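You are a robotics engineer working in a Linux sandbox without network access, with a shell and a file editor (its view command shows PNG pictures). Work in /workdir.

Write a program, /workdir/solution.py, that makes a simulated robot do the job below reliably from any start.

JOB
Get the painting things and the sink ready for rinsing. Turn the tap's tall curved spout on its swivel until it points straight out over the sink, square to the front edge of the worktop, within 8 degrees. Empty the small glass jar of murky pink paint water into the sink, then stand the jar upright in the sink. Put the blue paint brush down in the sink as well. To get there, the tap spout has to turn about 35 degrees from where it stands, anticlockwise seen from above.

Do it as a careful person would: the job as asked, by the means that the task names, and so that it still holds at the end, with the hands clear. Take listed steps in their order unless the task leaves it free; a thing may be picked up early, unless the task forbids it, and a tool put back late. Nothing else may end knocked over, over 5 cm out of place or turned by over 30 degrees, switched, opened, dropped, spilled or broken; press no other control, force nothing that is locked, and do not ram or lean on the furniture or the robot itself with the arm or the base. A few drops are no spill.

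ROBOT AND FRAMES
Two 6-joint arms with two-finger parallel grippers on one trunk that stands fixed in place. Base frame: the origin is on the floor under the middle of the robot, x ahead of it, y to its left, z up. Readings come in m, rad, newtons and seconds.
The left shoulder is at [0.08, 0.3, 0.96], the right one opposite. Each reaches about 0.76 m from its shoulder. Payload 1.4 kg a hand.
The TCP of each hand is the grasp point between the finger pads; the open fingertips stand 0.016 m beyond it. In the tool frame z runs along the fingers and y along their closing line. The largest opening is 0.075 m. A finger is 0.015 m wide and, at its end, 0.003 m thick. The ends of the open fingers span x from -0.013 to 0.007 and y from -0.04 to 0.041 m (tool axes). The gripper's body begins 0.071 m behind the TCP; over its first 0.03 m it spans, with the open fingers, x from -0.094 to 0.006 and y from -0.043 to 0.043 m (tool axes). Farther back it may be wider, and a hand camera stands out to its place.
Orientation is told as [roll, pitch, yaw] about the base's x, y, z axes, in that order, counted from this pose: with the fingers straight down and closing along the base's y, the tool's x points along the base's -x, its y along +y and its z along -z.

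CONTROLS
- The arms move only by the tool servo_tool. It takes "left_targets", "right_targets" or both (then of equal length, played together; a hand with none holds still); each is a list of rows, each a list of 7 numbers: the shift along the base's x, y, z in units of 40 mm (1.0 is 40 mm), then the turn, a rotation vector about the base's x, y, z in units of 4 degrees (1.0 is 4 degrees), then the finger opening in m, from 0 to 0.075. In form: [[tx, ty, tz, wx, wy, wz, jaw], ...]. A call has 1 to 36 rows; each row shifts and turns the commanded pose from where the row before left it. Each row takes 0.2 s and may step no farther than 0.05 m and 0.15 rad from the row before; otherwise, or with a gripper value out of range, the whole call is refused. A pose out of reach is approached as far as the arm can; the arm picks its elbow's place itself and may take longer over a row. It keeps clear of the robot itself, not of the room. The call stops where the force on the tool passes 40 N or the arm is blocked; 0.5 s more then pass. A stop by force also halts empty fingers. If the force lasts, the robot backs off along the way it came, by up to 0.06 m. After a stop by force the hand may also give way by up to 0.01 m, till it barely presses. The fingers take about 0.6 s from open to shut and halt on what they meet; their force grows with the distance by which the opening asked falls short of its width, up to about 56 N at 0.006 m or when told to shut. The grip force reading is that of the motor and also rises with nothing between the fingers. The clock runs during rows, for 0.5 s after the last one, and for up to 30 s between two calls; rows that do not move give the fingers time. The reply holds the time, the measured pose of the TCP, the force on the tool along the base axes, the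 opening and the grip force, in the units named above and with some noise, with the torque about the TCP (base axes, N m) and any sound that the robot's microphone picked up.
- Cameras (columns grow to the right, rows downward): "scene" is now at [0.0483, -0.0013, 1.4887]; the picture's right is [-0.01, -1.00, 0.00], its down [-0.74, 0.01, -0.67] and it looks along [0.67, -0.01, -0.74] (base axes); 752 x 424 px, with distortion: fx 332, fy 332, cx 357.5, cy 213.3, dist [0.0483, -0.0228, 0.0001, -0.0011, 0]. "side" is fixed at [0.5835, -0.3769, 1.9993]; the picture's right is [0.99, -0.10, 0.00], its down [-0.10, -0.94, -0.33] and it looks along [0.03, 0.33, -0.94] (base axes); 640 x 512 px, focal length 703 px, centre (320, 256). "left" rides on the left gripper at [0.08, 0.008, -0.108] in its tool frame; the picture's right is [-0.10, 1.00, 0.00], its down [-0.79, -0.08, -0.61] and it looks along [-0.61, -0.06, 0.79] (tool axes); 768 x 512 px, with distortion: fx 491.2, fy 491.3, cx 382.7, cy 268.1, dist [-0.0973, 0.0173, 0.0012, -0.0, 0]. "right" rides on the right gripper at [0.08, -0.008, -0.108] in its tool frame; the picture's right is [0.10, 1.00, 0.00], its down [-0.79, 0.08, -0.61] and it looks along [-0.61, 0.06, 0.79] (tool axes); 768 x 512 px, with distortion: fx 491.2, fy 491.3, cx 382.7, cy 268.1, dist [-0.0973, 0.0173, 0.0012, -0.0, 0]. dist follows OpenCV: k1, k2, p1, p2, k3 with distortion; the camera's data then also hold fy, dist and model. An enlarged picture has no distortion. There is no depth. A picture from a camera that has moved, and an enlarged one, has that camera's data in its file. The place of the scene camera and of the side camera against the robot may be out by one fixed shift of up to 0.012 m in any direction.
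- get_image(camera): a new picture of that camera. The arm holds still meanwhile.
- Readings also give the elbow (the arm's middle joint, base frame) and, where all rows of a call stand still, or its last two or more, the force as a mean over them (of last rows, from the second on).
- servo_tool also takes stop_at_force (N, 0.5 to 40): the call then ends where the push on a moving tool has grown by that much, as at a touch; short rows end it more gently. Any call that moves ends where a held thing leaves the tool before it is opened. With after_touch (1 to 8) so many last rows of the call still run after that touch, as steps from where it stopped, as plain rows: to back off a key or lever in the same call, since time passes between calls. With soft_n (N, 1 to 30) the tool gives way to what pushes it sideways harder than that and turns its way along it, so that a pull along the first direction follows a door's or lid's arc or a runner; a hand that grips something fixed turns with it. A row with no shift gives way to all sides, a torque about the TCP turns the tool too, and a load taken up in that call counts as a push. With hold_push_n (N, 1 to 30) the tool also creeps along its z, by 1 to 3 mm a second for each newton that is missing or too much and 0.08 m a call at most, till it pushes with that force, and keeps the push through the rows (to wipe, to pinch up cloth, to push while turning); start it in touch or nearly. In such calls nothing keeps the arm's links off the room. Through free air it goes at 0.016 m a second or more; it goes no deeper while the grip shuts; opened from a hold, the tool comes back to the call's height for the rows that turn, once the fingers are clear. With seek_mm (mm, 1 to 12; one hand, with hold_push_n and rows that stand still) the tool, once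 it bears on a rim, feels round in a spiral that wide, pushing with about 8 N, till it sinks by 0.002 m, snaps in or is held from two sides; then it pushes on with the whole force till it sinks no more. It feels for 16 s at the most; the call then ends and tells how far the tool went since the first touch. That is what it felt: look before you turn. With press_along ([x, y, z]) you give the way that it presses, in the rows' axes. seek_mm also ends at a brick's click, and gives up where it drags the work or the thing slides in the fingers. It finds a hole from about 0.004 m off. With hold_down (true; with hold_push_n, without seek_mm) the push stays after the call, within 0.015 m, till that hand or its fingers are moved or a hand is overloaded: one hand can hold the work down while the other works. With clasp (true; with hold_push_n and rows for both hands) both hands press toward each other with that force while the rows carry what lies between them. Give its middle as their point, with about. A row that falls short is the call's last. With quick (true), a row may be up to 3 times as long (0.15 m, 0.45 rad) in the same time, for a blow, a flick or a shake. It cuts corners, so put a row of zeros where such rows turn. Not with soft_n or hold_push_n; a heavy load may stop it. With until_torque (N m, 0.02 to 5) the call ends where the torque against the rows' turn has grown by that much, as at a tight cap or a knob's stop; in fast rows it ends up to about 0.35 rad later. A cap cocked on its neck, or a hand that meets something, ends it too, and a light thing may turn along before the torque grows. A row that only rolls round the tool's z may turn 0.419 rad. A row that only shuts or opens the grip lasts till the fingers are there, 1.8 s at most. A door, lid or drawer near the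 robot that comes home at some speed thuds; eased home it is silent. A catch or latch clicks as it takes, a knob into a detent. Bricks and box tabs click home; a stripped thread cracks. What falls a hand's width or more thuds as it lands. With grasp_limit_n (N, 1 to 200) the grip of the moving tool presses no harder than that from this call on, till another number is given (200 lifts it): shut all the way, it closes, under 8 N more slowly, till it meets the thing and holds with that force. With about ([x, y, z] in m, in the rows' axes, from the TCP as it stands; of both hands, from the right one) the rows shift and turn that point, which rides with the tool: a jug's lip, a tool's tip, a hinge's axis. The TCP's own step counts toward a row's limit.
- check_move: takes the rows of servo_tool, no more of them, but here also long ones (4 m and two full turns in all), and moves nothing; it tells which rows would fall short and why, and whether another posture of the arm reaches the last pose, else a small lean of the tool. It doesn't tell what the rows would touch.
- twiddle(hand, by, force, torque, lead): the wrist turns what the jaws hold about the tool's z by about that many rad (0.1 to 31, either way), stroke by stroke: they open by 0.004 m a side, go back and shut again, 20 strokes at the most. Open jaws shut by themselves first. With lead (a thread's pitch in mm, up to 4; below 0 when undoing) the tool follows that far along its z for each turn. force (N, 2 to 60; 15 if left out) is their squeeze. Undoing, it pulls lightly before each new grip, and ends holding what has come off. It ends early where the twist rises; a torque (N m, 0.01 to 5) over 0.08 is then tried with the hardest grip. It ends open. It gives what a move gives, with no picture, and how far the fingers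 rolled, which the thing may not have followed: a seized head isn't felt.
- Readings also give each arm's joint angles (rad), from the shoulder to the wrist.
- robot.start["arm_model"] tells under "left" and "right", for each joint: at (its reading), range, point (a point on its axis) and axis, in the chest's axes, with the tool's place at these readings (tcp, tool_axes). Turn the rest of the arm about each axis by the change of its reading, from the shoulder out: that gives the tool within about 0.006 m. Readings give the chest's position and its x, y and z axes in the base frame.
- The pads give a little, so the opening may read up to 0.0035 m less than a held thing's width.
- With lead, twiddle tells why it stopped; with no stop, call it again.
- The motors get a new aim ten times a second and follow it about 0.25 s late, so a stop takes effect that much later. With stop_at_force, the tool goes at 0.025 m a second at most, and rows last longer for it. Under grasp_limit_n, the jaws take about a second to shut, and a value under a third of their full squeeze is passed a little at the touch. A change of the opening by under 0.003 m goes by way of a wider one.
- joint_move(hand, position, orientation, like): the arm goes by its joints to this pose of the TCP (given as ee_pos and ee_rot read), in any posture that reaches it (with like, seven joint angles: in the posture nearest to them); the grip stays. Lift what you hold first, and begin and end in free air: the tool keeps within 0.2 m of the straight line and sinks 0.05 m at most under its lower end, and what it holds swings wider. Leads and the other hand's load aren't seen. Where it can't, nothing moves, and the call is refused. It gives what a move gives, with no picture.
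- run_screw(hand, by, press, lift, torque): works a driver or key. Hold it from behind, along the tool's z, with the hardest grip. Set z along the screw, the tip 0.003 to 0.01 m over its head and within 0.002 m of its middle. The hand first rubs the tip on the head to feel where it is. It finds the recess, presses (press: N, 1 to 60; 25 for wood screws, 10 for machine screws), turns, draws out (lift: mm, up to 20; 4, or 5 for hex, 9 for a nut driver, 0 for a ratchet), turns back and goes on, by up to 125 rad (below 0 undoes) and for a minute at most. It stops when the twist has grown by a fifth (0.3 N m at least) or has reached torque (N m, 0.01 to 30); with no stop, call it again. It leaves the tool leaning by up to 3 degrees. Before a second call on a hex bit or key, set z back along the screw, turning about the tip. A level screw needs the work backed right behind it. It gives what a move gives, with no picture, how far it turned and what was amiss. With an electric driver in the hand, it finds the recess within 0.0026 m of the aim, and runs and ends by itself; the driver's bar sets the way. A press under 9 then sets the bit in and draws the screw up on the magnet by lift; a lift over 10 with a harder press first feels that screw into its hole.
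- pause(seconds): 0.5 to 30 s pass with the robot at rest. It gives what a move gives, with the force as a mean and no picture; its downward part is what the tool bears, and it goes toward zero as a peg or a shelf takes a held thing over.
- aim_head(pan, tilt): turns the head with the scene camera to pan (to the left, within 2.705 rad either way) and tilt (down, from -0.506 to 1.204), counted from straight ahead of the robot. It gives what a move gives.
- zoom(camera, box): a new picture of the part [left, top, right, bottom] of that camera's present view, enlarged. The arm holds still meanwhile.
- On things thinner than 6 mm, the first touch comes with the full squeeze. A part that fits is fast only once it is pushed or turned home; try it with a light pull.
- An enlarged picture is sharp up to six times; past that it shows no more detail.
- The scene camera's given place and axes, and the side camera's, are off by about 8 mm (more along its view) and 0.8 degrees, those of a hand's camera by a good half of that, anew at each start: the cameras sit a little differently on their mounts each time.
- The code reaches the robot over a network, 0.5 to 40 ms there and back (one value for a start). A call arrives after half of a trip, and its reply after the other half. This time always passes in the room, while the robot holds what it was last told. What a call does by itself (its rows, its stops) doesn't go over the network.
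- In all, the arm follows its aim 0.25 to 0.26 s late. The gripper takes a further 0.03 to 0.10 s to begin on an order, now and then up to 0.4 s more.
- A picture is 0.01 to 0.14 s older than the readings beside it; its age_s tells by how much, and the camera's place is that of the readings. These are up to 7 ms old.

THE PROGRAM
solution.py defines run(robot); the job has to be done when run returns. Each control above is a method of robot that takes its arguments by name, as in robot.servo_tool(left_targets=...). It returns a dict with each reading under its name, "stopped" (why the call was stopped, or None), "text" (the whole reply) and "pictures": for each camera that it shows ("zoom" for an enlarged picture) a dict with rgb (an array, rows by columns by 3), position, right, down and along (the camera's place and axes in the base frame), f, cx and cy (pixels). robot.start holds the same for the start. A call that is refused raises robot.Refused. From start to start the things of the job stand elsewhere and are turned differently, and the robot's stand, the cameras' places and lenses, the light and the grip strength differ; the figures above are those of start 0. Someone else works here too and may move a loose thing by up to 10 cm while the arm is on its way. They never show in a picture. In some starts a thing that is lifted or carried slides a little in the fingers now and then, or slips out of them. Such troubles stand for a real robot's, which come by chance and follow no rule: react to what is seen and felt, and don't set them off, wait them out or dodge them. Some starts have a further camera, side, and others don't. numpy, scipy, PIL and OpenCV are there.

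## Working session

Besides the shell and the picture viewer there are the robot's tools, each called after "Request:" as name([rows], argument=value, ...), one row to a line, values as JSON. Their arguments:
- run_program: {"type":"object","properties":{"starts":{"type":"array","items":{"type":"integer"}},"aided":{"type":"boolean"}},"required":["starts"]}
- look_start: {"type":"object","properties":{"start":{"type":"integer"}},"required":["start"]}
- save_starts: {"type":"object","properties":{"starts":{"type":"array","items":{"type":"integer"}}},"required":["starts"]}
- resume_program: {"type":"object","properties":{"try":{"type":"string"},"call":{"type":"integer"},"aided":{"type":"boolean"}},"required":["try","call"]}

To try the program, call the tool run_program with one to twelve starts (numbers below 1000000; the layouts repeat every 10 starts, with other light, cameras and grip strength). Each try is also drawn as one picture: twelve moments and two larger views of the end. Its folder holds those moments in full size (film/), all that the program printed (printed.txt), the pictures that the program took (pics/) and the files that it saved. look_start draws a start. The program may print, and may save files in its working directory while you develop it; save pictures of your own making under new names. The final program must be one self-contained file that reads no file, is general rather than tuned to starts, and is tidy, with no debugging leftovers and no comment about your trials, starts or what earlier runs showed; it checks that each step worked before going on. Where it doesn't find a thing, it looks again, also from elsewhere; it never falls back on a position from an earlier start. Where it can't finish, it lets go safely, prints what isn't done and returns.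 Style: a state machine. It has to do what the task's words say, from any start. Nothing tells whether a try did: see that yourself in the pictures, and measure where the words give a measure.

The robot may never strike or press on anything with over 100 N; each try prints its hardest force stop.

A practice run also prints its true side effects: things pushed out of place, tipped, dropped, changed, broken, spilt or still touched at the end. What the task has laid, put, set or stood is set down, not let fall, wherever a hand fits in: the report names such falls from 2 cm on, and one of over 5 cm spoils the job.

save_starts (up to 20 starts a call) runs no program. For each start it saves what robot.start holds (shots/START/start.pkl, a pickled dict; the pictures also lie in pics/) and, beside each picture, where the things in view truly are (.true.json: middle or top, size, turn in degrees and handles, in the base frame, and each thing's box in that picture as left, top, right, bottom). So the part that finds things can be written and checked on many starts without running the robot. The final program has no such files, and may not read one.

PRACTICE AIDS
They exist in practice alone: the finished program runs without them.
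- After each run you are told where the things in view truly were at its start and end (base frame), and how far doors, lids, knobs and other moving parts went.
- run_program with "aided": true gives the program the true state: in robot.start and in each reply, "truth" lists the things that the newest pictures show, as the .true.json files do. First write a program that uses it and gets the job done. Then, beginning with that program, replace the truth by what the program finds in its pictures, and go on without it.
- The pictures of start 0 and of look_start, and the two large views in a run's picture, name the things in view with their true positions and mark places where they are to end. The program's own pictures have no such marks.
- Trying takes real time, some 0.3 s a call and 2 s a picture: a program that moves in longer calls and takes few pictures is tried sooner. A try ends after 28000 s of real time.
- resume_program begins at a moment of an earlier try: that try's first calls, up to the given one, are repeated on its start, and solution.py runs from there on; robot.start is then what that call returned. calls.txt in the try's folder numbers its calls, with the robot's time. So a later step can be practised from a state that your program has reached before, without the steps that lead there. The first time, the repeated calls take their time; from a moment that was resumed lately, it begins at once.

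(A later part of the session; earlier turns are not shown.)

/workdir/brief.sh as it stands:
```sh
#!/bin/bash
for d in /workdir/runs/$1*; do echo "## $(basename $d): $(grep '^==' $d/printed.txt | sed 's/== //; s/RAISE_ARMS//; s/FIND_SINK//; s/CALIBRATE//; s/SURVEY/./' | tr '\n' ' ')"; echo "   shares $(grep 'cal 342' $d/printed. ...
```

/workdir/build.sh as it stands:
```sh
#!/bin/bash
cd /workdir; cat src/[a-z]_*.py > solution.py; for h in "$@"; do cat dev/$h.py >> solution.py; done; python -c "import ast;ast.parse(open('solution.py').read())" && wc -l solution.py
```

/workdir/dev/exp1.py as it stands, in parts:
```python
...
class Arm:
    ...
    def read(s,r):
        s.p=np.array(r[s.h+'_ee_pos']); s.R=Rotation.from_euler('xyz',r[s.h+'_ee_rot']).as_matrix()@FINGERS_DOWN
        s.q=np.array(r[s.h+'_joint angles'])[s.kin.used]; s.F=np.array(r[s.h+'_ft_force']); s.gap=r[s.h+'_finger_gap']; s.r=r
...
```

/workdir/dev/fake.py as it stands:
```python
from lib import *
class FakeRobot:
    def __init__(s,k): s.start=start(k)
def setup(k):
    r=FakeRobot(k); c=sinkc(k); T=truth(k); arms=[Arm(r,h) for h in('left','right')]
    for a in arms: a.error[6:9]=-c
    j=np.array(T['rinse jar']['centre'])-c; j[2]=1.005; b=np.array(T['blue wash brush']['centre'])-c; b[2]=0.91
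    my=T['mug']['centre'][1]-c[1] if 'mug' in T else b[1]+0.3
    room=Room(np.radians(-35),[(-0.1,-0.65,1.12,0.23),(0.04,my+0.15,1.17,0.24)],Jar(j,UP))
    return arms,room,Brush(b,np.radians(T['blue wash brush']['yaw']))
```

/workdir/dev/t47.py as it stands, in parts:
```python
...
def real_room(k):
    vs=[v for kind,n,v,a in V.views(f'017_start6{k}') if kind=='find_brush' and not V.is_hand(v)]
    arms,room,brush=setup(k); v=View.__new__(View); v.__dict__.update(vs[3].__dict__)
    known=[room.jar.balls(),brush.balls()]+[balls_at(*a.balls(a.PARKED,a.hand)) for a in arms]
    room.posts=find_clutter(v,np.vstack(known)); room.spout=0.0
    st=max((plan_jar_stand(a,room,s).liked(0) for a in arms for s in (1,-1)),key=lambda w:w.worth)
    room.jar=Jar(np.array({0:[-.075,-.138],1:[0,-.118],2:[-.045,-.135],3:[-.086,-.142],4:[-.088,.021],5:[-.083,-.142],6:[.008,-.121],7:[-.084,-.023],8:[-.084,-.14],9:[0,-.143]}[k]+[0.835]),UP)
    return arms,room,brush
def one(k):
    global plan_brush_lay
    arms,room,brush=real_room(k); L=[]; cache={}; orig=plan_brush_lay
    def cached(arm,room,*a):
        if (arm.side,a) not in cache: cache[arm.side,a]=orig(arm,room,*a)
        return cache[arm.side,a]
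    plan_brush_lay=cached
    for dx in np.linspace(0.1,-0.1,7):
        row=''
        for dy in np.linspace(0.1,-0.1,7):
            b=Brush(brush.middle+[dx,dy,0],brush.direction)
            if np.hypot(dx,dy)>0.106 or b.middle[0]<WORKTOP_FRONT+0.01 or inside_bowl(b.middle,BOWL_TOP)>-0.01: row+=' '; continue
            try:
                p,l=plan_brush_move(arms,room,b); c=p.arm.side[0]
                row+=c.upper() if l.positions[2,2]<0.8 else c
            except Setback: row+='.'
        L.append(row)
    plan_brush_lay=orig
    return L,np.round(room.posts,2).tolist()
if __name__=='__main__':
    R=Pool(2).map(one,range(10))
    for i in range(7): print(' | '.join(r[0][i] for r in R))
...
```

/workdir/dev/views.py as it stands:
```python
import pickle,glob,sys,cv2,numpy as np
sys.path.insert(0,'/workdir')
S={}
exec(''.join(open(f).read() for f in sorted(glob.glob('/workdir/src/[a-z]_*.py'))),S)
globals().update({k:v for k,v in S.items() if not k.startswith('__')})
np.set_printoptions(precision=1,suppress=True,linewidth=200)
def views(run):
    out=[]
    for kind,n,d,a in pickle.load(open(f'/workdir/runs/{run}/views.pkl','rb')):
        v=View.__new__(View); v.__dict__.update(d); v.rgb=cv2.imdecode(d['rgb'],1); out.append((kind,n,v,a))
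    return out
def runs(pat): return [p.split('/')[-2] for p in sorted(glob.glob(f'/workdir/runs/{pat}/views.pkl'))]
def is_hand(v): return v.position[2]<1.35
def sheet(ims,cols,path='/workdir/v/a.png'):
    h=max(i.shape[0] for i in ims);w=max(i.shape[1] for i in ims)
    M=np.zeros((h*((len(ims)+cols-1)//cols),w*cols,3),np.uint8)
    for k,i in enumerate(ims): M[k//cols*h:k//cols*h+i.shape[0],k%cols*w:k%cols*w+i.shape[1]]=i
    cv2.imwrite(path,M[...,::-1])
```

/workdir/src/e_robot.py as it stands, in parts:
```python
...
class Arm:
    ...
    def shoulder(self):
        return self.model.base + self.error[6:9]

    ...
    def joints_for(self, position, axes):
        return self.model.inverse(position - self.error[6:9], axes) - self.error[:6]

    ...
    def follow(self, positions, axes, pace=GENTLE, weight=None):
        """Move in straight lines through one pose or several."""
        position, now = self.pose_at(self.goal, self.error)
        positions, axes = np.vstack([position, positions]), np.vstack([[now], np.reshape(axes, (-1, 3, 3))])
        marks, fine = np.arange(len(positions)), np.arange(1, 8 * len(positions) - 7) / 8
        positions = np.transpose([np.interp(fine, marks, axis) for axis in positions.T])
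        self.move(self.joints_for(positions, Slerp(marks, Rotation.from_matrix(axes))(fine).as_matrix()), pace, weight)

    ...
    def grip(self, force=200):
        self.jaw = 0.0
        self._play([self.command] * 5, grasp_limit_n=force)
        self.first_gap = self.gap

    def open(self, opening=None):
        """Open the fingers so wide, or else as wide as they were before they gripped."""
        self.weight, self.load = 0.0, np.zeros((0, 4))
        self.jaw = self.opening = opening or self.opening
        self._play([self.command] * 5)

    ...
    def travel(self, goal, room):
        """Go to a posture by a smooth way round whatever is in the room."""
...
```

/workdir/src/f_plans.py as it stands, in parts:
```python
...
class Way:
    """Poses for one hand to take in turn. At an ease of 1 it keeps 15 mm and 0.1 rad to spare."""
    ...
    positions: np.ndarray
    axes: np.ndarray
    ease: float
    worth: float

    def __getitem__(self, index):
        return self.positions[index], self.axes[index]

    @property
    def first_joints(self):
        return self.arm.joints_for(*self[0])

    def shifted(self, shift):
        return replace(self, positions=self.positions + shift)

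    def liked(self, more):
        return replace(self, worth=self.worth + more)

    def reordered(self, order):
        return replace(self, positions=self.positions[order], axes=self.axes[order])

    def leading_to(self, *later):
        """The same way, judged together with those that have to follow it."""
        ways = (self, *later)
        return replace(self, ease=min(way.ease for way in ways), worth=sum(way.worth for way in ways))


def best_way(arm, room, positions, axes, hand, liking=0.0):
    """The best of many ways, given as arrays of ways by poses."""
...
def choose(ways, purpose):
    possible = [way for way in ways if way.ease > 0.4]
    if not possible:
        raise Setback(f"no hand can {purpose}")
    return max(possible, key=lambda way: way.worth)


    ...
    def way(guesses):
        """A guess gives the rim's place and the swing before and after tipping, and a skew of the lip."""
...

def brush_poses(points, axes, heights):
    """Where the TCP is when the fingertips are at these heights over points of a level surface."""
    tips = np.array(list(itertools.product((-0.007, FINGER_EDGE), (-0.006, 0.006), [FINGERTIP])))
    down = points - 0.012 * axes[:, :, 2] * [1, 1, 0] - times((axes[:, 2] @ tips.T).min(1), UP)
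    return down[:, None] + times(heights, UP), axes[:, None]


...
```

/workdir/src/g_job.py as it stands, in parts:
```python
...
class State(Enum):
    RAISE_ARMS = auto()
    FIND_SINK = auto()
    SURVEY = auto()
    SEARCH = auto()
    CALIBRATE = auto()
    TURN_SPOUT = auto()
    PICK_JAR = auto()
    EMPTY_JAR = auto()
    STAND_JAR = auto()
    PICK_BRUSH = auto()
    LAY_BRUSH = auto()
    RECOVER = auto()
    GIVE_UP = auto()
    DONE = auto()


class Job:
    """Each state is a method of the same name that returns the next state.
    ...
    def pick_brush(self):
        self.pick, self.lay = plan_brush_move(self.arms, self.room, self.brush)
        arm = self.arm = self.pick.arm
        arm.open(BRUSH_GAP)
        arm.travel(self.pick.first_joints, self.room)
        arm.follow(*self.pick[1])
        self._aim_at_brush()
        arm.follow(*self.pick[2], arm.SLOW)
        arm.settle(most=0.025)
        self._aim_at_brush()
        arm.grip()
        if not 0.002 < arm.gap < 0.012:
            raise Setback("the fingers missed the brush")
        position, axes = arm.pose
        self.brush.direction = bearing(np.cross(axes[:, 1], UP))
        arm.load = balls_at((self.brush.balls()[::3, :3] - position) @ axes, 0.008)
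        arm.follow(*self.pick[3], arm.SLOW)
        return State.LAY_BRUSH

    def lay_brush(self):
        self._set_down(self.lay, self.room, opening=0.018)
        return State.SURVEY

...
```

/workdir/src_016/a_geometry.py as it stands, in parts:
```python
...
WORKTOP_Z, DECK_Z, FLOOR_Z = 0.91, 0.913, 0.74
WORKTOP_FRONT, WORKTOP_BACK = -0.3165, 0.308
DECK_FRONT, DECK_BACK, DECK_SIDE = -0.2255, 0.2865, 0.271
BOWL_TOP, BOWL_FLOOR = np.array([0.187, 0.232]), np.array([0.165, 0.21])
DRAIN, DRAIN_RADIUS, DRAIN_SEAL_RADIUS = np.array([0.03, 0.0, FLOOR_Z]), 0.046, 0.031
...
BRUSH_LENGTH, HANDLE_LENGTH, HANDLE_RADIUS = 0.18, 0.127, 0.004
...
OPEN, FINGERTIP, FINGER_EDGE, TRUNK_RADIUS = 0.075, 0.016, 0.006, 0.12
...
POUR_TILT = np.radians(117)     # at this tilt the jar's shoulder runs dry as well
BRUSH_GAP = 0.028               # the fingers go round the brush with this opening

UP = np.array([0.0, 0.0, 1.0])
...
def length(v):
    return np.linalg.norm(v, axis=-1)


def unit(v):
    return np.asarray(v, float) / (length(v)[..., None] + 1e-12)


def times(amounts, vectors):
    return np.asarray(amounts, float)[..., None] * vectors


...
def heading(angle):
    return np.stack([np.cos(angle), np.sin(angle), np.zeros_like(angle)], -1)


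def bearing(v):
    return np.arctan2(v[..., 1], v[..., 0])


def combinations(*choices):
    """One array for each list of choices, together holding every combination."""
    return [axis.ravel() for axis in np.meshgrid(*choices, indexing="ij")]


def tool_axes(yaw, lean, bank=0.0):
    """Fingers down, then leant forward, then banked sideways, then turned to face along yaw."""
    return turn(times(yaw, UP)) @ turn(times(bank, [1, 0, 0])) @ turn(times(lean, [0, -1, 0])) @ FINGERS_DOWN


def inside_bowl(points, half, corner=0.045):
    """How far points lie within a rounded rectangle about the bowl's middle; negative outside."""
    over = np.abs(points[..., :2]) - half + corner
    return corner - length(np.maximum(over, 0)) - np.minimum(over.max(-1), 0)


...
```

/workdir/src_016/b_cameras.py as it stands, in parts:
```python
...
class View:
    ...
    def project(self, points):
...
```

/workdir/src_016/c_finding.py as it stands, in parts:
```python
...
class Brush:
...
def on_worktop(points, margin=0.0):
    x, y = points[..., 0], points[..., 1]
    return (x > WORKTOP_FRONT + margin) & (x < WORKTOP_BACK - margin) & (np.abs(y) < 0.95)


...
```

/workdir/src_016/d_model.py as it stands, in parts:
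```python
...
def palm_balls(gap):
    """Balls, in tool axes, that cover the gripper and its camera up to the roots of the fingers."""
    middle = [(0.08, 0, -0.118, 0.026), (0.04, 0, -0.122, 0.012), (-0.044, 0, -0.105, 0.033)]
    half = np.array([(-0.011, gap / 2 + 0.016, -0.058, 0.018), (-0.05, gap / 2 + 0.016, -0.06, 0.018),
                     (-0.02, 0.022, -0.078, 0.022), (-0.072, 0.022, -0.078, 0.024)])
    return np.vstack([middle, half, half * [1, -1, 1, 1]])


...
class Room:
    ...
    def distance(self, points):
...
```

```bash
cd /workdir && python - <<'E'
p='src/f_plans.py'; s=open(p).read()
old=s[s.index('def brush_poses'):]
new='''def brush_poses(middles, yaw, bank, hold, heights):
    """Poses with the fingertips at heights over brushes that lie along yaw.

    A hold gives the lean of the fingers and how far the brush's middle lies ahead of them.
    """
    lean, ahead = hold
    axes = tool_axes(yaw, lean, bank)
    tips = np.array(list(itertools.product((-0.007, FINGER_EDGE), (-0.006, 0.006), [FINGERTIP])))
    down = middles - ahead * heading(yaw) - 0.012 * axes[:, :, 2] * [1, 1, 0] - times((axes[:, 2] @ tips.T).min(1), UP)
    return down[:, None] + times(heights, UP), axes[:, None]


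def plan_brush_pick(arm, room, brush, hold):
    """Poses: over the brush, just over it, round it, and lifted."""
    flip, bank = combinations([0, np.pi], np.radians(np.arange(-20, 21, 4)))
    poses = brush_poses(brush.middle, brush.direction + flip, bank, hold, [0.08, 0.02, 0, 0.04])
    return best_way(arm, room, *poses, palm_balls(BRUSH_GAP), -8 * bank ** 2 - np.square(hold) @ [0.3, 300])


def plan_brush_lay(arm, room, hold):
    """Poses: over a free place of the bowl's floor, just over it, down, and off."""
    x, y, yaw, bank = combinations(np.linspace(-0.09, 0.06, 7), np.linspace(-0.14, 0.14, 11),
                                   np.radians(np.arange(-105, 106, 15)), np.radians(np.arange(-30, 31, 10)))
    middle = np.column_stack([x, y, 0 * x + FLOOR_Z])
    line = middle[:, None] + times(np.linspace(-0.5, 0.5, 9) * BRUSH_LENGTH, heading(yaw)[:, None])
    free = (room.distance(line + 0.03 * UP).min(1) > 0.029) & (length(middle - DRAIN) > DRAIN_RADIUS + 0.015)
    liking = -1.5 * bank ** 2 - 0.6 * (line[..., 0].min(1) < -0.045)
    poses = brush_poses(middle[free], yaw[free], bank[free], hold, [0.07, 0.018, 0, 0.06])
    return best_way(arm, room, *poses, palm_balls(BRUSH_GAP), liking[free])


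def plan_brush_move(arms, room, brush):
    """A pick and a lay that take the brush to the sink or, if that is awkward, first to a place between the hands."""
    edge = [(WORKTOP_FRONT + DECK_FRONT) / 2, np.mean([arm.shoulder[1] for arm in arms]), WORKTOP_Z]
    grips = list(itertools.product(arms, itertools.product(np.radians([-12, 0, 12, 24, 34, 42]), [0.0, 0.025, 0.05])))
    picks = [plan_brush_pick(arm, room, brush, hold) for arm, hold in grips]
    relays = [plan_brush_pick(arm, room, Brush(np.array(edge), np.pi / 2), hold) for arm, hold in grips]
    lays = [plan_brush_lay(arm, room, hold) for arm, hold in grips]
    onward = max(map(Way.leading_to, relays, lays), key=lambda way: way.worth)
    options = {pick.leading_to(lay): lay for pick, lay in zip(picks, lays)}
    options.update({pick.leading_to(relay, onward).liked(-0.5): relay for pick, relay in zip(picks, relays)})
    pick = choose(options, "take the brush")
    return pick, options[pick]


'''
s=s.replace(old,new); open(p,'w').write(s)
E
cd dev; cat > t48.py <<'E'
from t47 import *
for k in range(10):
  arms,room,brush=real_room(k)
  for d in ([0,0,0],)+(([0.087,-0.014,0],[0.1,0.0,0],[0.07,-0.07,0],[0.07,0.07,0],[0.05,0,0]) if k==3 else ()):
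    b=Brush(brush.middle+d,brush.direction); t=time.time()
    try: p,l=plan_brush_move(arms,room,b)
    except Setback: print(k,d,'none'); continue
    ax=p.axes[0]
    print(k,d,p.arm.side,round(p.ease,1),round(p.worth,1),'relay' if l.positions[2,2]>0.8 else 'lay','off',round(1e3*length((p.positions[2]+0.012*ax[:,2]-b.middle)[:2])),'bank',round(np.degrees(np.arcsin(ax[2,1]))),'tilt',round(np.degrees(np.arccos(-ax[2,2]))),'t',round(time.time()-t,1))
E
OMP_NUM_THREADS=1 python t47.py | head -7; OMP_NUM_THREADS=1 python t48.py
cat > t49.py <<'E'
from views import *
ims=[]
for r in ('017_start63','017_start64'):
    v=[v for k,n,v,a in views(r) if k=='fit_brush'][0]; ims.append(v.rgb)
sheet(ims,2)
E
python t49.py
```

```text
  lll   |   RRR   |         |   ...   |   LLL   |   lll   |   lRR   |         |         |        
 llllR  |  RRRR   |  RRRRR  |  ..RRR  |  LLLLL  |  lllll  |  lRRRR  |  LLLLL  |         |        
llllRRR | RRRRR   | RRRRRRR | llRRRRR | LLLLLLL | llllllR | lRRRRRR | LLLLLLL | RRRRRRR | RRRRRRR
lllRRRR | RRRRR   | RRRRRRR | llRRRRR | LLLLLLL | llllllR | RRRRRRR | LLLLLLL | RRRRRRR | RRRRRRR
llRRRRR | RRRRRRR | RRRRRRR | llRRRRR | LLLLLLL | lllllRR | RRRRRRR |         | RRRRRRR | RRRRRRR
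        |  RRRRR  |         |  RRRRR  |  LLLLL  |         |         |         |         |        
        |   RRR   |         |   RRR   |   LLL   |         |         |         |         |        
0 [0, 0, 0] right 1.7 -1.2 lay off 0 bank -12 tilt 36 t 1.2
1 [0, 0, 0] right 2.7 -0.3 lay off 0 bank 0 tilt 34 t 1.4
2 [0, 0, 0] right 1.8 -0.7 lay off 0 bank 8 tilt 14 t 1.2
3 [0, 0, 0] right 1.4 -1.3 lay off 25 bank -4 tilt 42 t 1.2
3 [0.087, -0.014, 0] none
3 [0.1, 0.0, 0] none
3 [0.07, -0.07, 0] right 1.5 -1.9 lay off 50 bank -8 tilt 43 t 1.2
3 [0.07, 0.07, 0] none
3 [0.05, 0, 0] right 1.4 -2.4 lay off 50 bank -16 tilt 44 t 1.2
4 [0, 0, 0] left 1.2 -1.6 lay off 25 bank 0 tilt 42 t 1.1
5 [0, 0, 0] left 1.3 -1.7 relay off 0 bank 0 tilt 24 t 1.2
6 [0, 0, 0] right 2.6 -0.3 lay off 0 bank -4 tilt 34 t 1.4
7 [0, 0, 0] left 1.4 -1.2 lay off 25 bank 0 tilt 42 t 1.1
8 [0, 0, 0] right 1.4 -0.9 lay off 0 bank 0 tilt 34 t 1.2
9 [0, 0, 0] right 3.4 -0.2 lay off 0 bank -4 tilt 24 t 1.5
```

View /workdir/v/a.png

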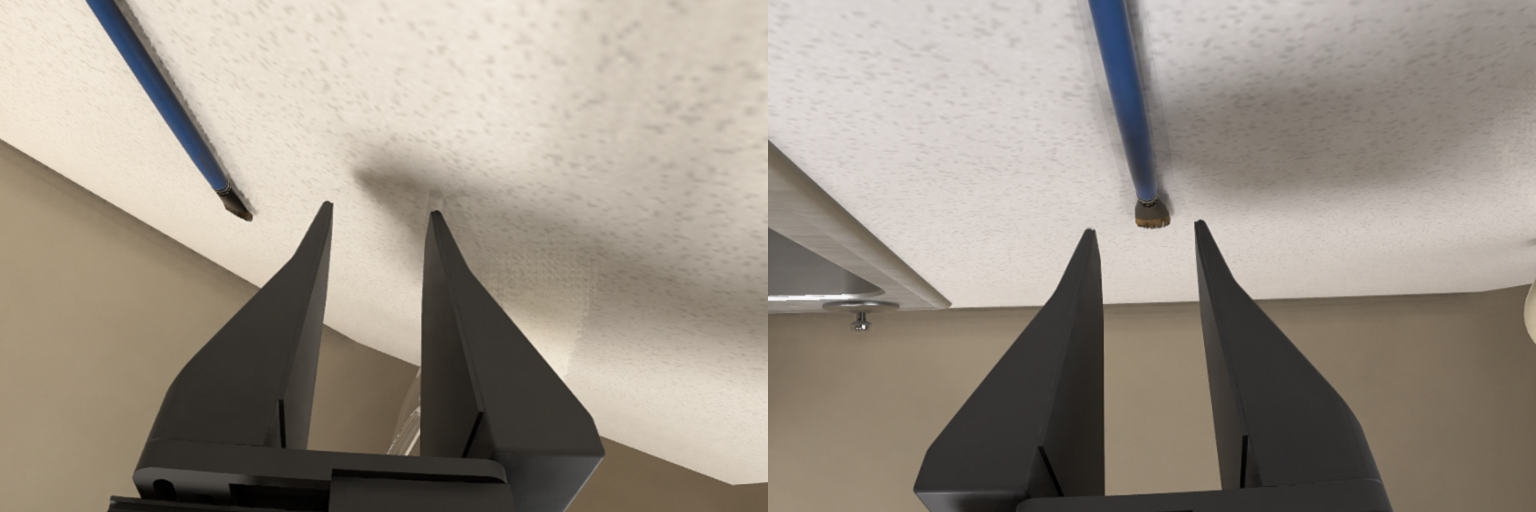

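```bash
cd /workdir && sed -i 's/\[0.0, 0.025, 0.05\])))/[0.0, 0.025, 0.05, 0.075])))/' src/f_plans.py && cd dev && sed -i 's/R=Pool(2).map(one,range(10))/R=Pool(2).map(one,[int(a) for a in sys.argv[1:]] or range(10))/' t47.py && OMP_NUM_THREADS=1 python t47.py 3 | head -7; cat > t50.py <<'E'
from t47 import *
arms,room,brush=real_room(3)
for d in ([0.087,-0.014,0],[0.1,0.0,0],[0.07,0.07,0]):
  b=Brush(brush.middle+d,brush.direction); print(d)
  for arm in arms:
    for lean in (24,34,42,46):
      row=[]
      for ah in (-0.05,0,0.025,0.05,0.075):
        best=None
        for bank in sorted(range(-40,41,2),key=abs):
            P,A=brush_poses(b.middle,np.array([b.direction,b.direction+np.pi]),np.radians([bank]*2),(np.radians(lean),ah),[0.08,0.02,0,0.04])
            if best_way(arm,room,P,A,palm_balls(BRUSH_GAP)).ease>0.4: best=bank; break
        row.append(best)
      print('  ',arm.side,lean,row)
E
OMP_NUM_THREADS=1 python t50.py
```

```text
  ..R  
 .RRRR 
llRRRRR
llRRRRR
llRRRRR
 RRRRR 
  RRR  
[0.087, -0.014, 0]
   left 24 [-38, -36, -36, -36, -36]
   left 34 [-36, -36, -36, -36, -36]
   left 42 [-36, -36, -36, -36, -38]
   left 46 [-36, -36, -36, -38, -40]
   right 24 [None, None, None, None, None]
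   right 34 [None, None, None, -40, -30]
   right 42 [None, None, -36, -24, -14]
   right 46 [None, None, -28, -18, -6]
[0.1, 0.0, 0]
   left 24 [-40, -38, -36, -36, -36]
   left 34 [-38, -36, -36, -36, -36]
   left 42 [-36, -36, -36, -38, -38]
   left 46 [-36, -36, -38, -38, -38]
   right 24 [None, None, None, None, None]
   right 34 [None, None, None, None, -38]
   right 42 [None, None, None, -34, -22]
   right 46 [None, None, -36, -26, -16]
[0.07, 0.07, 0]
   left 24 [-30, -26, -26, -24, -24]
   left 34 [-26, -24, -24, -24, -24]
   left 42 [-24, -22, -22, -22, -24]
   left 46 [-22, -22, -22, -22, -24]
   right 24 [None, None, None, None, None]
   right 34 [None, None, None, None, None]
   right 42 [None, None, None, None, -32]
   right 46 [None, None, None, -36, -22]
```

```bash
cd /workdir && python - <<'E'
p='src/f_plans.py'; s=open(p).read()
old=s[s.index('def plan_brush_move'):]
new='''def plan_brush_moves(arms, room, brush):
    """Picks of the brush, each with its lay: in the sink or, for the other hand, on the worktop between the two."""
    edge = [(WORKTOP_FRONT + DECK_FRONT) / 2, np.mean([arm.shoulder[1] for arm in arms]), WORKTOP_Z]
    grips = list(itertools.product(arms, itertools.product(BRUSH_LEANS, [0.0, 0.028])))
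    picks = [plan_brush_pick(arm, room, brush, hold) for arm, hold in grips]
    relays = [plan_brush_pick(arm, room, Brush(np.array(edge), np.pi / 2), hold) for arm, hold in grips]
    lays = [plan_brush_lay(arm, room, hold) for arm, hold in grips]
    onward = max(map(Way.leading_to, relays, lays), key=lambda way: way.worth)
    options = {pick.leading_to(lay): lay for pick, lay in zip(picks, lays)}
    options.update({pick.leading_to(relay, onward).liked(-0.5): relay for pick, relay in zip(picks, relays)})
    return options


def plan_brush_turn(arm, room, brush):
    """Poses: over a spot behind the brush's nearer end, down, drawn toward the shoulder, and up."""
    ways = heading(brush.direction + np.array([0, np.pi / 2]))
    shares = ways @ unit(arm.shoulder - brush.middle)
    along, across = times(np.sign(shares), ways)
    tips = brush.middle + 0.05 * along + times([-0.025, -0.025, 0.05, 0.04], across) + times([0.06, 0, 0, 0.06], UP)
    lean, skew = combinations(BRUSH_LEANS, np.radians([-20, 0, 20]))
    axes = tool_axes(bearing(brush.middle - arm.shoulder) + skew, lean)[:, None]
    way = best_way(arm, room, tips - axes @ [FINGER_EDGE, 0, FINGERTIP], axes, palm_balls(0), 4 * abs(shares[1]) - lean)
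    stays_up = on_worktop(tips, 0.05) & (inside_bowl(tips, BOWL_TOP) < -0.03)
    return way if stays_up.all() else replace(way, ease=0.0)


'''
s=s.replace(old,new)
s=s.replace('''    @property
    def first_joints(self):''','''    @property
    def possible(self):
        return self.ease > 0.4

    @property
    def first_joints(self):''')
s=s.replace("if way.ease > 0.4]","if way.possible]")
open(p,'w').write(s)
p='src/a_geometry.py'; s=open(p).read()
s=s.replace('''BRUSH_GAP = 0.028               # the fingers go round the brush with this opening
''','''BRUSH_GAP = 0.028               # the fingers go round the brush with this opening, and at one of these leans
BRUSH_LEANS = np.radians([-12, 0, 12, 24, 34, 42])
''')
open(p,'w').write(s)
p='src/g_job.py'; s=open(p).read()
s=s.replace('''    PICK_BRUSH = auto()
''','''    PICK_BRUSH = auto()
    TURN_BRUSH = auto()
''')
s=s.replace('''        self.pick, self.lay = plan_brush_move(self.arms, self.room, self.brush)
        arm = self.arm = self.pick.arm
''','''        options = plan_brush_moves(self.arms, self.room, self.brush)
        if not any(way.possible for way in options):
            return State.TURN_BRUSH
        self.pick = choose(options, "take the brush")
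        self.lay = options[self.pick]
        arm = self.arm = self.pick.arm
''')
s=s.replace('''    def lay_brush(self):''','''    def turn_brush(self):
        """Draw a brush that lies too awkwardly for a grip round with the fingertips."""
        stroke = choose([plan_brush_turn(arm, self.room, self.brush) for arm in self.arms], "reach the brush")
        arm = self.arm = stroke.arm
        arm.open(0.002)
        arm.travel(stroke.first_joints, self.room)
        for k in (1, 2, 3):
            arm.follow(*stroke[k], arm.SLOW)
        return State.SURVEY

    def lay_brush(self):''')
open(p,'w').write(s)
E
cat > dev/exp_turn.py <<'E'

_left = [2]; _pick = Job.pick_brush; _plan = plan_brush_turn
def _test(self):
    _left[0] -= 1
    if _left[0] == 1:
        # test set-up: shove the brush toward the wall, crosswise to the left arm
        arm = self.arm = self.arms[0]; b = self.brush
        across = heading(b.direction + np.pi / 2); across *= np.sign(across[0])
        tips = b.middle + 0.01 * heading(b.direction) + times([-0.035, -0.035, 0.075, 0.065], across) + times([0.06, -0.006, -0.006, 0.06], UP)
        axes = tool_axes(bearing(across), np.radians(34))
        P = tips - axes @ [FINGER_EDGE, 0, FINGERTIP]
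        arm.travel(arm.joints_for(P[0], axes), self.room)
        for k in (1, 2, 3): arm.follow(P[k], axes, arm.SLOW)
        return State.SURVEY
    return _pick(self)
Job.pick_brush = _test
E
bash build.sh hooks exp_turn; cd dev; python - <<'E'
s=open('t47.py').read()
s=s.replace("def one(k):","def plan_brush_move(arms,room,b):\n    o=plan_brush_moves(arms,room,b); p=choose(o,''); return p,o[p]\ndef one(k):")
s=s.replace("except Setback: row+='.'","except Setback: row+='t' if any(plan_brush_turn(a,room,b).possible for a in arms) else '.'")
open('t47.py','w').write(s)
E
OMP_NUM_THREADS=1 python t47.py | head -7;  OMP_NUM_THREADS=1 python t48.py
```

```text
1510 solution.py
  lll   |   RRR   |         |   ...   |   LLL   |   lll   |   lRR   |         |         |        
 llllR  |  RRRR   |  RRRRR  |  tt..R  |  LLLLL  |  lllll  |  lRRRR  |  LLLLL  |         |        
llllRRR | RRRRR   | RRRRRRR | lllRRRR | LLLLLLL | llllllR | lRRRRRR | LLLLLLL | RRRRRRR | RRRRRRR
lllRRRR | RRRRR   | RRRRRRR | llRRRRR | LLLLLLL | llllllR | RRRRRRR | LLLLLLL | RRRRRRR | RRRRRRR
llRRRRR | RRRRRRR | RRRRRRR | llRRRRR | LLLLLLL | lllllRR | RRRRRRR |         | RRRRRRR | RRRRRRR
        |  RRRRR  |         |  RRRRR  |  LLLLL  |         |         |         |         |        
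        |   RRR   |         |   RRR   |   LLL   |         |         |         |         |        
0 [0, 0, 0] right 1.7 -1.2 lay off 0 bank -12 tilt 36 t 0.9
1 [0, 0, 0] right 2.7 -0.3 lay off 0 bank 0 tilt 34 t 0.9
2 [0, 0, 0] right 1.8 -0.7 lay off 0 bank 8 tilt 14 t 0.8
3 [0, 0, 0] right 1.4 -1.3 lay off 28 bank -4 tilt 42 t 0.8
3 [0.087, -0.014, 0] none
3 [0.1, 0.0, 0] none
3 [0.07, -0.07, 0] right 1.6 -1.8 lay off 28 bank -16 tilt 44 t 0.8
3 [0.07, 0.07, 0] none
3 [0.05, 0, 0] none
4 [0, 0, 0] left 1.1 -1.6 lay off 28 bank 0 tilt 42 t 0.7
5 [0, 0, 0] left 1.3 -1.7 relay off 0 bank 0 tilt 24 t 0.7
6 [0, 0, 0] right 2.6 -0.3 lay off 0 bank -4 tilt 34 t 0.9
7 [0, 0, 0] left 1.4 -1.3 lay off 28 bank 0 tilt 42 t 0.7
8 [0, 0, 0] right 1.4 -0.9 lay off 0 bank 0 tilt 34 t 0.8
9 [0, 0, 0] right 3.4 -0.2 lay off 0 bank -4 tilt 24 t 1.0
```

Request:
run_program(starts=[3,13,23], aided=true)

```text
start 3: the program ran to its end; ended at 461 s after 169 calls; force stops 0; side effects: none; picture: runs/020_start3/film.png
truly, at the start (base frame, m): tap spout middle [0.848, -0.255, 1.182], turned to -35.0 degrees (shut 0.0, open 60.0); rinse jar middle [0.41, -0.103, 0.958], turned 41.0 degrees; sink bowl middle [0.679, -0.3, 0.752], turned -90.0 degrees; sink bowl inside top [0.677, -0.3, 0.74], turned -90.0 degrees; blue wash brush middle [0.551, 0.075, 0.914], turned 57.0 degrees; mug middle [0.6, 0.404, 0.957], turned -60.0 degrees; cupboard door middle [0.411, 0.428, 0.515], turned to 0.0 degrees (shut 0.0, open 94.0)
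truly, at the end (base frame, m): tap spout middle [0.834, -0.298, 1.182], turned to -1.4 degrees (shut 0.0, open 60.0); rinse jar middle [0.573, -0.358, 0.788], turned -38.0 degrees; sink bowl middle [0.679, -0.3, 0.752], turned -90.0 degrees; sink bowl inside top [0.677, -0.3, 0.74], turned -90.0 degrees; blue wash brush middle [0.65, -0.298, 0.744], turned 91.0 degrees
truly, parts that move: tap spout turns from 0 (shut) to 60 (open) degrees: -35 at the start, -35 to -1.4 on the way, -1.4 at the end; cupboard door turns from 0 (shut) to 94 (open) degrees: 0 at the start, 0 to 0 on the way, 0 at the end; tap lever turns from 0 (shut) to 40 (open) degrees: 0 at the start, 0 to 0 on the way, 0 at the end; right sink cupboard door turns from 0 (shut) to 94 (open) degrees: 0 at the start, 0 to 0 on the way, 0 at the end; left sink cupboard door turns from 0 (shut) to 94 (open) degrees: 0 at the start, 0 to 0 on the way, 0 at the end

start 13: the program ran to its end; ended at 401 s after 145 calls; force stops 0; side effects: none; picture: runs/020_start13/film.png
truly, at the start (base frame, m): tap spout middle [0.848, -0.255, 1.182], turned to -35.0 degrees (shut 0.0, open 60.0); rinse jar middle [0.41, -0.103, 0.958], turned 41.0 degrees; sink bowl middle [0.679, -0.3, 0.752], turned -90.0 degrees; sink bowl inside top [0.677, -0.3, 0.74], turned -90.0 degrees; blue wash brush middle [0.551, 0.075, 0.914], turned 57.0 degrees; mug middle [0.6, 0.404, 0.957], turned -60.0 degrees; cupboard door middle [0.411, 0.428, 0.515], turned to 0.0 degrees (shut 0.0, open 94.0)
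truly, at the end (base frame, m): tap spout middle [0.834, -0.297, 1.182], turned to -2.0 degrees (shut 0.0, open 60.0); rinse jar middle [0.593, -0.443, 0.788], turned -29.0 degrees; sink bowl middle [0.679, -0.3, 0.752], turned -90.0 degrees; sink bowl inside top [0.677, -0.3, 0.74], turned -90.0 degrees; blue wash brush middle [0.721, -0.215, 0.744], turned 29.0 degrees
truly, parts that move: tap spout turns from 0 (shut) to 60 (open) degrees: -35 at the start, -35 to -2 on the way, -2 at the end; cupboard door turns from 0 (shut) to 94 (open) degrees: 0 at the start, 0 to 0 on the way, 0 at the end; tap lever turns from 0 (shut) to 40 (open) degrees: 0 at the start, 0 to 0 on the way, 0 at the end; right sink cupboard door turns from 0 (shut) to 94 (open) degrees: 0 at the start, 0 to 0 on the way, 0 at the end; left sink cupboard door turns from 0 (shut) to 94 (open) degrees: 0 at the start, 0 to 0 on the way, 0 at the end

start 23: the program ran to its end; ended at 281 s after 113 calls; force stops 0; side effects: none; picture: runs/020_start23/film.png
truly, at the start (base frame, m): tap spout middle [0.848, -0.255, 1.182], turned to -35.0 degrees (shut 0.0, open 60.0); rinse jar middle [0.41, -0.103, 0.958], turned 41.0 degrees; sink bowl middle [0.679, -0.3, 0.752], turned -90.0 degrees; sink bowl inside top [0.677, -0.3, 0.74], turned -90.0 degrees; blue wash brush middle [0.551, 0.075, 0.914], turned 57.0 degrees; mug middle [0.6, 0.404, 0.957], turned -60.0 degrees; cupboard door middle [0.411, 0.428, 0.515], turned to 0.0 degrees (shut 0.0, open 94.0)
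truly, at the end (base frame, m): tap spout middle [0.834, -0.298, 1.182], turned to -1.3 degrees (shut 0.0, open 60.0); rinse jar middle [0.613, -0.431, 0.788], turned -24.0 degrees; sink bowl middle [0.679, -0.3, 0.752], turned -90.0 degrees; sink bowl inside top [0.677, -0.3, 0.74], turned -90.0 degrees; blue wash brush middle [0.643, 0.11, 0.914], turned 76.0 degrees
truly, parts that move: tap spout turns from 0 (shut) to 60 (open) degrees: -35 at the start, -35 to -1.3 on the way, -1.3 at the end; cupboard door turns from 0 (shut) to 94 (open) degrees: 0 at the start, 0 to 0 on the way, 0 at the end; tap lever turns from 0 (shut) to 40 (open) degrees: 0 at the start, 0 to 0 on the way, 0 at the end; right sink cupboard door turns from 0 (shut) to 94 (open) degrees: 0 at the start, 0 to 0 on the way, 0 at the end
```

```bash
cd /workdir && bash build.sh; bash brief.sh 020 'choose.*brush|brush \(' | cut -c1-1100
```

```text
1441 solution.py
## 020_start13:   .  .  . TURN_SPOUT . PICK_JAR EMPTY_JAR STAND_JAR . . PICK_BRUSH TURN_BRUSH . PICK_BRUSH RECOVER . PICK_BRUSH LAY_BRUSH . 
   shares 0.97 0.96 0.87 0.95 0.92 0.85 0.85 0.97 0.84 0.87 
PICK_BRUSH: the brush is not where it was
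 #13 brush [-126.6, 374.4, 910. ], 57; #26 brush [-126.6, 374.4, 910. ], 57; #39 brush [-126.6, 374.4, 910. ], 57; #53 brush [-126.6, 374.4, 910. ], 57; #84 brush [-126.6, 374.4, 910. ], 57; #94 brush [-64.4, 329.3, 910. ], 41; choose reach the brush right 1.4 -0.57 lean 42 bank 0; #104 brush [-74.2, 347.4, 910. ], 12; choose take the brush right 0.96 -2.75 lean 46 bank 20; #121 brush [-78.1, 346.5, 910. ], 11; choose take the brush right 1.33 -2.33 lean 46 bank 20; #145 brush [40.6, 83.4, 740. ], 28;
## 020_start23:   .  .  . TURN_SPOUT . PICK_JAR EMPTY_JAR STAND_JAR . . PICK_BRUSH TURN_BRUSH RECOVER . PICK_BRUSH TURN_BRUSH RECOVER . PICK_BRUSH TURN_BRUSH RECOVER . PICK_BRUSH TURN_BRUSH RECOVER . PICK_BRUSH TURN_BRUSH RECOVER . PICK_BRUSH TURN_BRUSH RECOVER . GIVE_UP 
   shares 0.96 0.95 0.86 0.83 0.75 0.91 0.84 0.95 0.78 0.82 
TURN_BRUSH: no hand can reach the brush
TURN_BRUSH: no hand can reach the brush
TURN_BRUSH: no hand can reach the brush
TURN_BRUSH: no hand can reach the brush
TURN_BRUSH: no hand can reach the brush
TURN_BRUSH: no hand can reach the brush
Not seen to be done: put the brush in the sink
 #13 brush [-126. , 375.7, 910. ], 57; #26 brush [-126. , 375.7, 910. ], 57; #39 brush [-125.2, 377. , 910. ], 57; #55 brush [-126.2, 375.3, 910. ], 57; #85 brush [-126. , 375.7, 910. ], 57; #95 brush [-33.4, 408.7, 910. ], 75; #98 brush [-33.5, 408.7, 910. ], 75; #101 brush [-33.5, 408.7, 910. ], 75; #104 brush [-33.4, 408.7, 910. ], 75; #107 brush [-33.6, 408.7, 910. ], 75; #110 brush [-33.7, 408.8, 910. ], 75; #113 brush [-33.6, 408.7, 910. ], 75;
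## 020_start3:   .  .  . TURN_SPOUT . PICK_JAR EMPTY_JAR STAND_JAR . . PICK_BRUSH TURN_BRUSH . PICK_BRUSH RECOVER . PICK_BRUSH LAY_BRUSH . PICK_BRUSH LAY_BRUSH . 
   shares 0.97 0.96 0.89 0.95 0.92 0.86 0.87 0.96 0.89 0.88 
PICK_BRUSH: the fingers missed the brush
 #13 brush [-125.7, 376. , 910. ], 57; #26 brush [-124.6, 377.6, 910. ], 57; #39 brush [-125.7, 376. , 910. ], 57; #53 brush [-125.6, 376. , 910. ], 57; #84 brush [-125.6, 376. , 910. ], 57; #94 brush [-63.4, 330.3, 910. ], 40; choose reach the brush right 1.41 -0.62 lean 42 bank 0; #104 brush [-71.4, 346.6, 910. ], 12; choose take the brush left 2.04 -2.93 lean 39 bank -20; #122 brush [-72.5, 359.4, 910. ], 8; choose take the brush left 1.4 -2.8 lean 42 bank -4; #145 brush [-266.5, 301.8, 910. ], -90; choose take the brush right 2.7 -0.46 lean 34 bank 0; #169 brush [-26.5, -0.5, 740. ], 90;
```

```bash
cd /workdir && python - <<'E'
p='src/f_plans.py'; s=open(p).read()
old=s[s.index('def plan_brush_turn'):]
new='''def plan_brush_turns(arms, room, brush):
    """Strokes that push an end of the brush aside, liked by the grips they allow. Poses: over, down, across, up."""
    for end, side in itertools.product((1, -1), repeat=2):
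        along, across = times([end, side], heading(brush.direction + np.array([0, np.pi / 2])))
        spot, stroke = brush.middle + 0.05 * along, times([-0.025, -0.025, 0.05, 0.04], across)
        turned = Brush(brush.middle + 0.02 * across, brush.direction + end * side * np.radians(30))
        if on_worktop(turned.middle, 0.05) and inside_bowl(turned.middle, BOWL_TOP) < -0.05:
            gain = max(way.worth for way in plan_brush_moves(arms, room, turned)) - across[0]
            yaw, lean, bank = combinations(np.linspace(-2, 2, 17), BRUSH_LEANS, np.linspace(-0.75, 0.75, 7))
            positions, axes = brush_poses(spot, yaw, bank, (lean, 0.0), [0.06, 0, 0, 0.06])
            for arm in arms:
                yield best_way(arm, room, positions + stroke, axes, palm_balls(0.01), gain - 3 * axes[:, 0, 2, 2])


'''
s=s.replace(old,new)
s=s.replace("np.radians(np.arange(-20, 21, 4)))","np.radians(np.arange(-16, 17, 4)))")
open(p,'w').write(s)
p='src/g_job.py'; s=open(p).read()
s=s.replace('''choose([plan_brush_turn(arm, self.room, self.brush) for arm in self.arms], "reach the brush")''','''choose(plan_brush_turns(self.arms, self.room, self.brush), "reach the brush")''')
s=s.replace("arm.open(0.002)","arm.open(0.006)")
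s=s.replace('''"""Draw a brush that lies too awkwardly for a grip round with the fingertips."""''','''"""With the fingertips, push round a brush that lies too awkwardly for a grip."""''')
open(p,'w').write(s)
E
cd dev; python - <<'E'
s=open('t47.py').read()
s=s.replace("except Setback: row+='t' if any(plan_brush_turn(a,room,b).possible for a in arms) else '.'","""except Setback:
                for n in range(1,5):
                    try: w=choose(plan_brush_turns(arms,room,b),'')
                    except Setback: row+='.'; break
                    ac=unit(w.positions[2]-w.positions[1]); sg=np.sign(np.cross(w.positions[1]+0.016*w.axes[1][:,2]-b.middle,ac)[2])
                    b=Brush(b.middle+0.02*ac,b.direction+sg*0.5)
                    if any(w.possible for w in plan_brush_moves(arms,room,b)): row+=str(n); break
                else: row+='x'""")
open('t47.py','w').write(s)
E
time OMP_NUM_THREADS=1 python t47.py | head -7; cd ..; bash show.sh 020_start3 'TURN_BRUSH' 'RECOVER' | sed -n '2,7p;17,30p'| cut -c1-130; bash show.sh 020_start13 '#104 brush' 'RECOVER' | cut -c1-130 | tail -12
cd dev; cat > t49.py <<'E'
from views import *
ims=[]
for r in ('020_start3','020_start13'):
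    for v,a in [(v,a) for k,n,v,a in views(r) if k=='fit_brush'][:2]:
        im=v.rgb.copy(); b=Brush(**a[0])
        for p in v.project(b.middle+HANDLE_RADIUS*UP+times(np.linspace(-0.05,0.05,11),heading(b.direction))): cv2.circle(im,tuple(np.int32(p)),3,(255,0,0),-1)
        ims.append(cv2.resize(im,None,fx=0.6,fy=0.6))
sheet(ims,2)
E
python t49.py
```

```text
  lll   |   RRR   |         |   112   |   LLL   |   lll   |   lRR   |         |         |        
 llllR  |  RRRR   |  RRRRR  |  1111R  |  LLLLL  |  lllll  |  lRRRR  |  LLLLL  |         |        
llllRRR | RRRRR   | RRRRRRR | ll1RRRR | LLLLLLL | llllllR | lRRRRRR | LLLLLLL | RRRRRRR | RRRRRRR
lllRRRR | RRRRR   | RRRRRRR | llRRRRR | LLLLLLL | llllllR | RRRRRRR | LLLLLLL | RRRRRRR | RRRRRRR
llRRRRR | RRRRRRR | RRRRRRR | llRRRRR | LLLLLLL | lllllRR | RRRRRRR |         | RRRRRRR | RRRRRRR
        |  RRRRR  |         |  RRRRR  |  LLLLL  |         |         |         |         |        
        |   RRR   |         |   RRR   |   LLL   |         |         |         |         |        
 choose reach the brush right 1.41 -0.62 lean 42 bank 0
 #95 t281 r at [-504.9 -150. 1104.1] miss [1.1 -2.6 1. ] qlag [4 -3 0 10 1 4] --++-- F [0 -1 -1] gap 1.4 0.0 
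 #96 t288 r at [-91.5 272.5 995.4] miss [-0.3 -3.5 9.4] qlag [6 27 -21 8 6 3] ++--++ F [-4 -2 0] gap 1.4 0.0 
 #97 t294 r at [-90.7 273.1 930. ] miss [0.5 -2.9 4.1] qlag [6 13 -11 4 7 3] +-+-++ F [4 2 4] gap 1.3 0.0 
 #98 t298 r at [-127.1 324.4 930.9] miss [12.2 -9.1 4.9] qlag [17 5 -6 30 -22 13] +-+-++ F [5 1 2] gap 1.2 0.1 
 #99 t303 r at [-132.5 324.2 989.9] miss [0.3 -1.6 3.9] qlag [1 18 -22 15 -2 0] -+-+-- F [-5 -4 -3] gap 1.6 0.0 
 #106 t322 l at [-106.3 344.6 1013.8] miss [-0.2 2.1 6.1] qlag [3 17 -11 6 0 2] ++--++ F [-3 2 0] gap 28.2 0.0 
 #107 t325 l at [-104.6 343.8 942.7] miss [1.5 1.2 -5. ] qlag [2 -15 11 -5 0 2] +-+-++ F [5 -2 1] gap 28.2 0.1 
 #108 fitb [0.2 -1. -0. ]
 #109 t328 l at [-104.9 343.2 933.6] miss [1. 1.6 5.9] qlag [2 2 18 -18 -1 1] +++-++ F [6 -2 5] gap 28.5 0.7 
 #110 t329 l at [-105.1 343.2 933.4] miss [0.8 1.6 5.7] qlag [4 15 5 -6 -2 3] +++--+ F [4 -1 6] gap 28.5 0.2 
 #111 t331 l at [-105.2 343.1 933.1] miss [0.7 1.5 5.5] qlag [6 24 1 -4 -3 5] ++-+-+ F [-1 1 4] gap 27.9 0.3 
 #112 t332 l at [-105.1 342.9 933.1] miss [0.8 1.3 5.4] qlag [6 33 0 -1 -8 6] ++-+-+ F [-2 2 4] gap 28.0 0.4 
 #113 t334 l at [-105.1 342.6 933. ] miss [0.8 1. 5.3] qlag [7 33 3 -5 -10 7] ++-+-+ F [-8 4 2] gap 28.0 1.1 
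 #114 fitb [-0. 0. 0.]
 #115 t336 l at [-100.9 337.9 931.5] miss [5. -3.7 3.8] qlag [4 23 3 23 -5 3] ++-+-+ F [-1 1 1] gap 0.1 40.1 
PICK_BRUSH: the fingers missed the brush
== RECOVER
 #105 t313 r at [-506.9 -149.9 1105.4] miss [-0.1 -2.4 2.7] qlag [8 0 5 7 1 3] --++++ F [0 0 2] gap 28.0 0.0 
 #106 t320 r at [-110.7 334.5 1010.3] miss [-1.8 -2.6 3.5] qlag [2 19 -21 1 0 2] ++--++ F [-5 -4 -3] gap 28.0 0.1 
 #107 t323 r at [-109.3 335.8 940.3] miss [-0.3 -1.3 -6.5] qlag [1 -11 4 -7 0 2] +-+-++ F [7 3 1] gap 28.0 0.0 
 #108 fitb [-0.8 3.9 0. ]
 #109 t325 r at [-109.1 337.2 935.4] miss [0.7 -3.8 8.5] qlag [6 6 23 -32 3 6] +++-++ F [7 2 5] gap 28.0 0.0 
 #110 t327 r at [-108.3 342.1 935.1] miss [1.4 1.1 8.2] qlag [4 12 26 -25 3 7] +++-++ F [1 0 3] gap 28.0 0.2 
 #111 t328 r at [-108.3 342.1 934.8] miss [1.4 1.1 7.9] qlag [3 23 21 -14 0 3] +++-++ F [0 -1 4] gap 28.0 0.1 
 #112 t330 r at [-108.3 342.1 934.4] miss [1.4 1.1 7.5] qlag [3 34 15 -3 0 0] ++-+-- F [-2 -2 5] gap 28.0 0.1 
 #113 t331 r at [-108.3 342.1 934.4] miss [1.4 1.1 7.5] qlag [3 37 12 4 -2 -1] ++-+-- F [-2 -2 5] gap 27.9 0.0 
 #114 fitb None
PICK_BRUSH: the brush is not where it was
== RECOVER
real	2m10.497s
user	4m6.868s
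sys	0m0.805s
```

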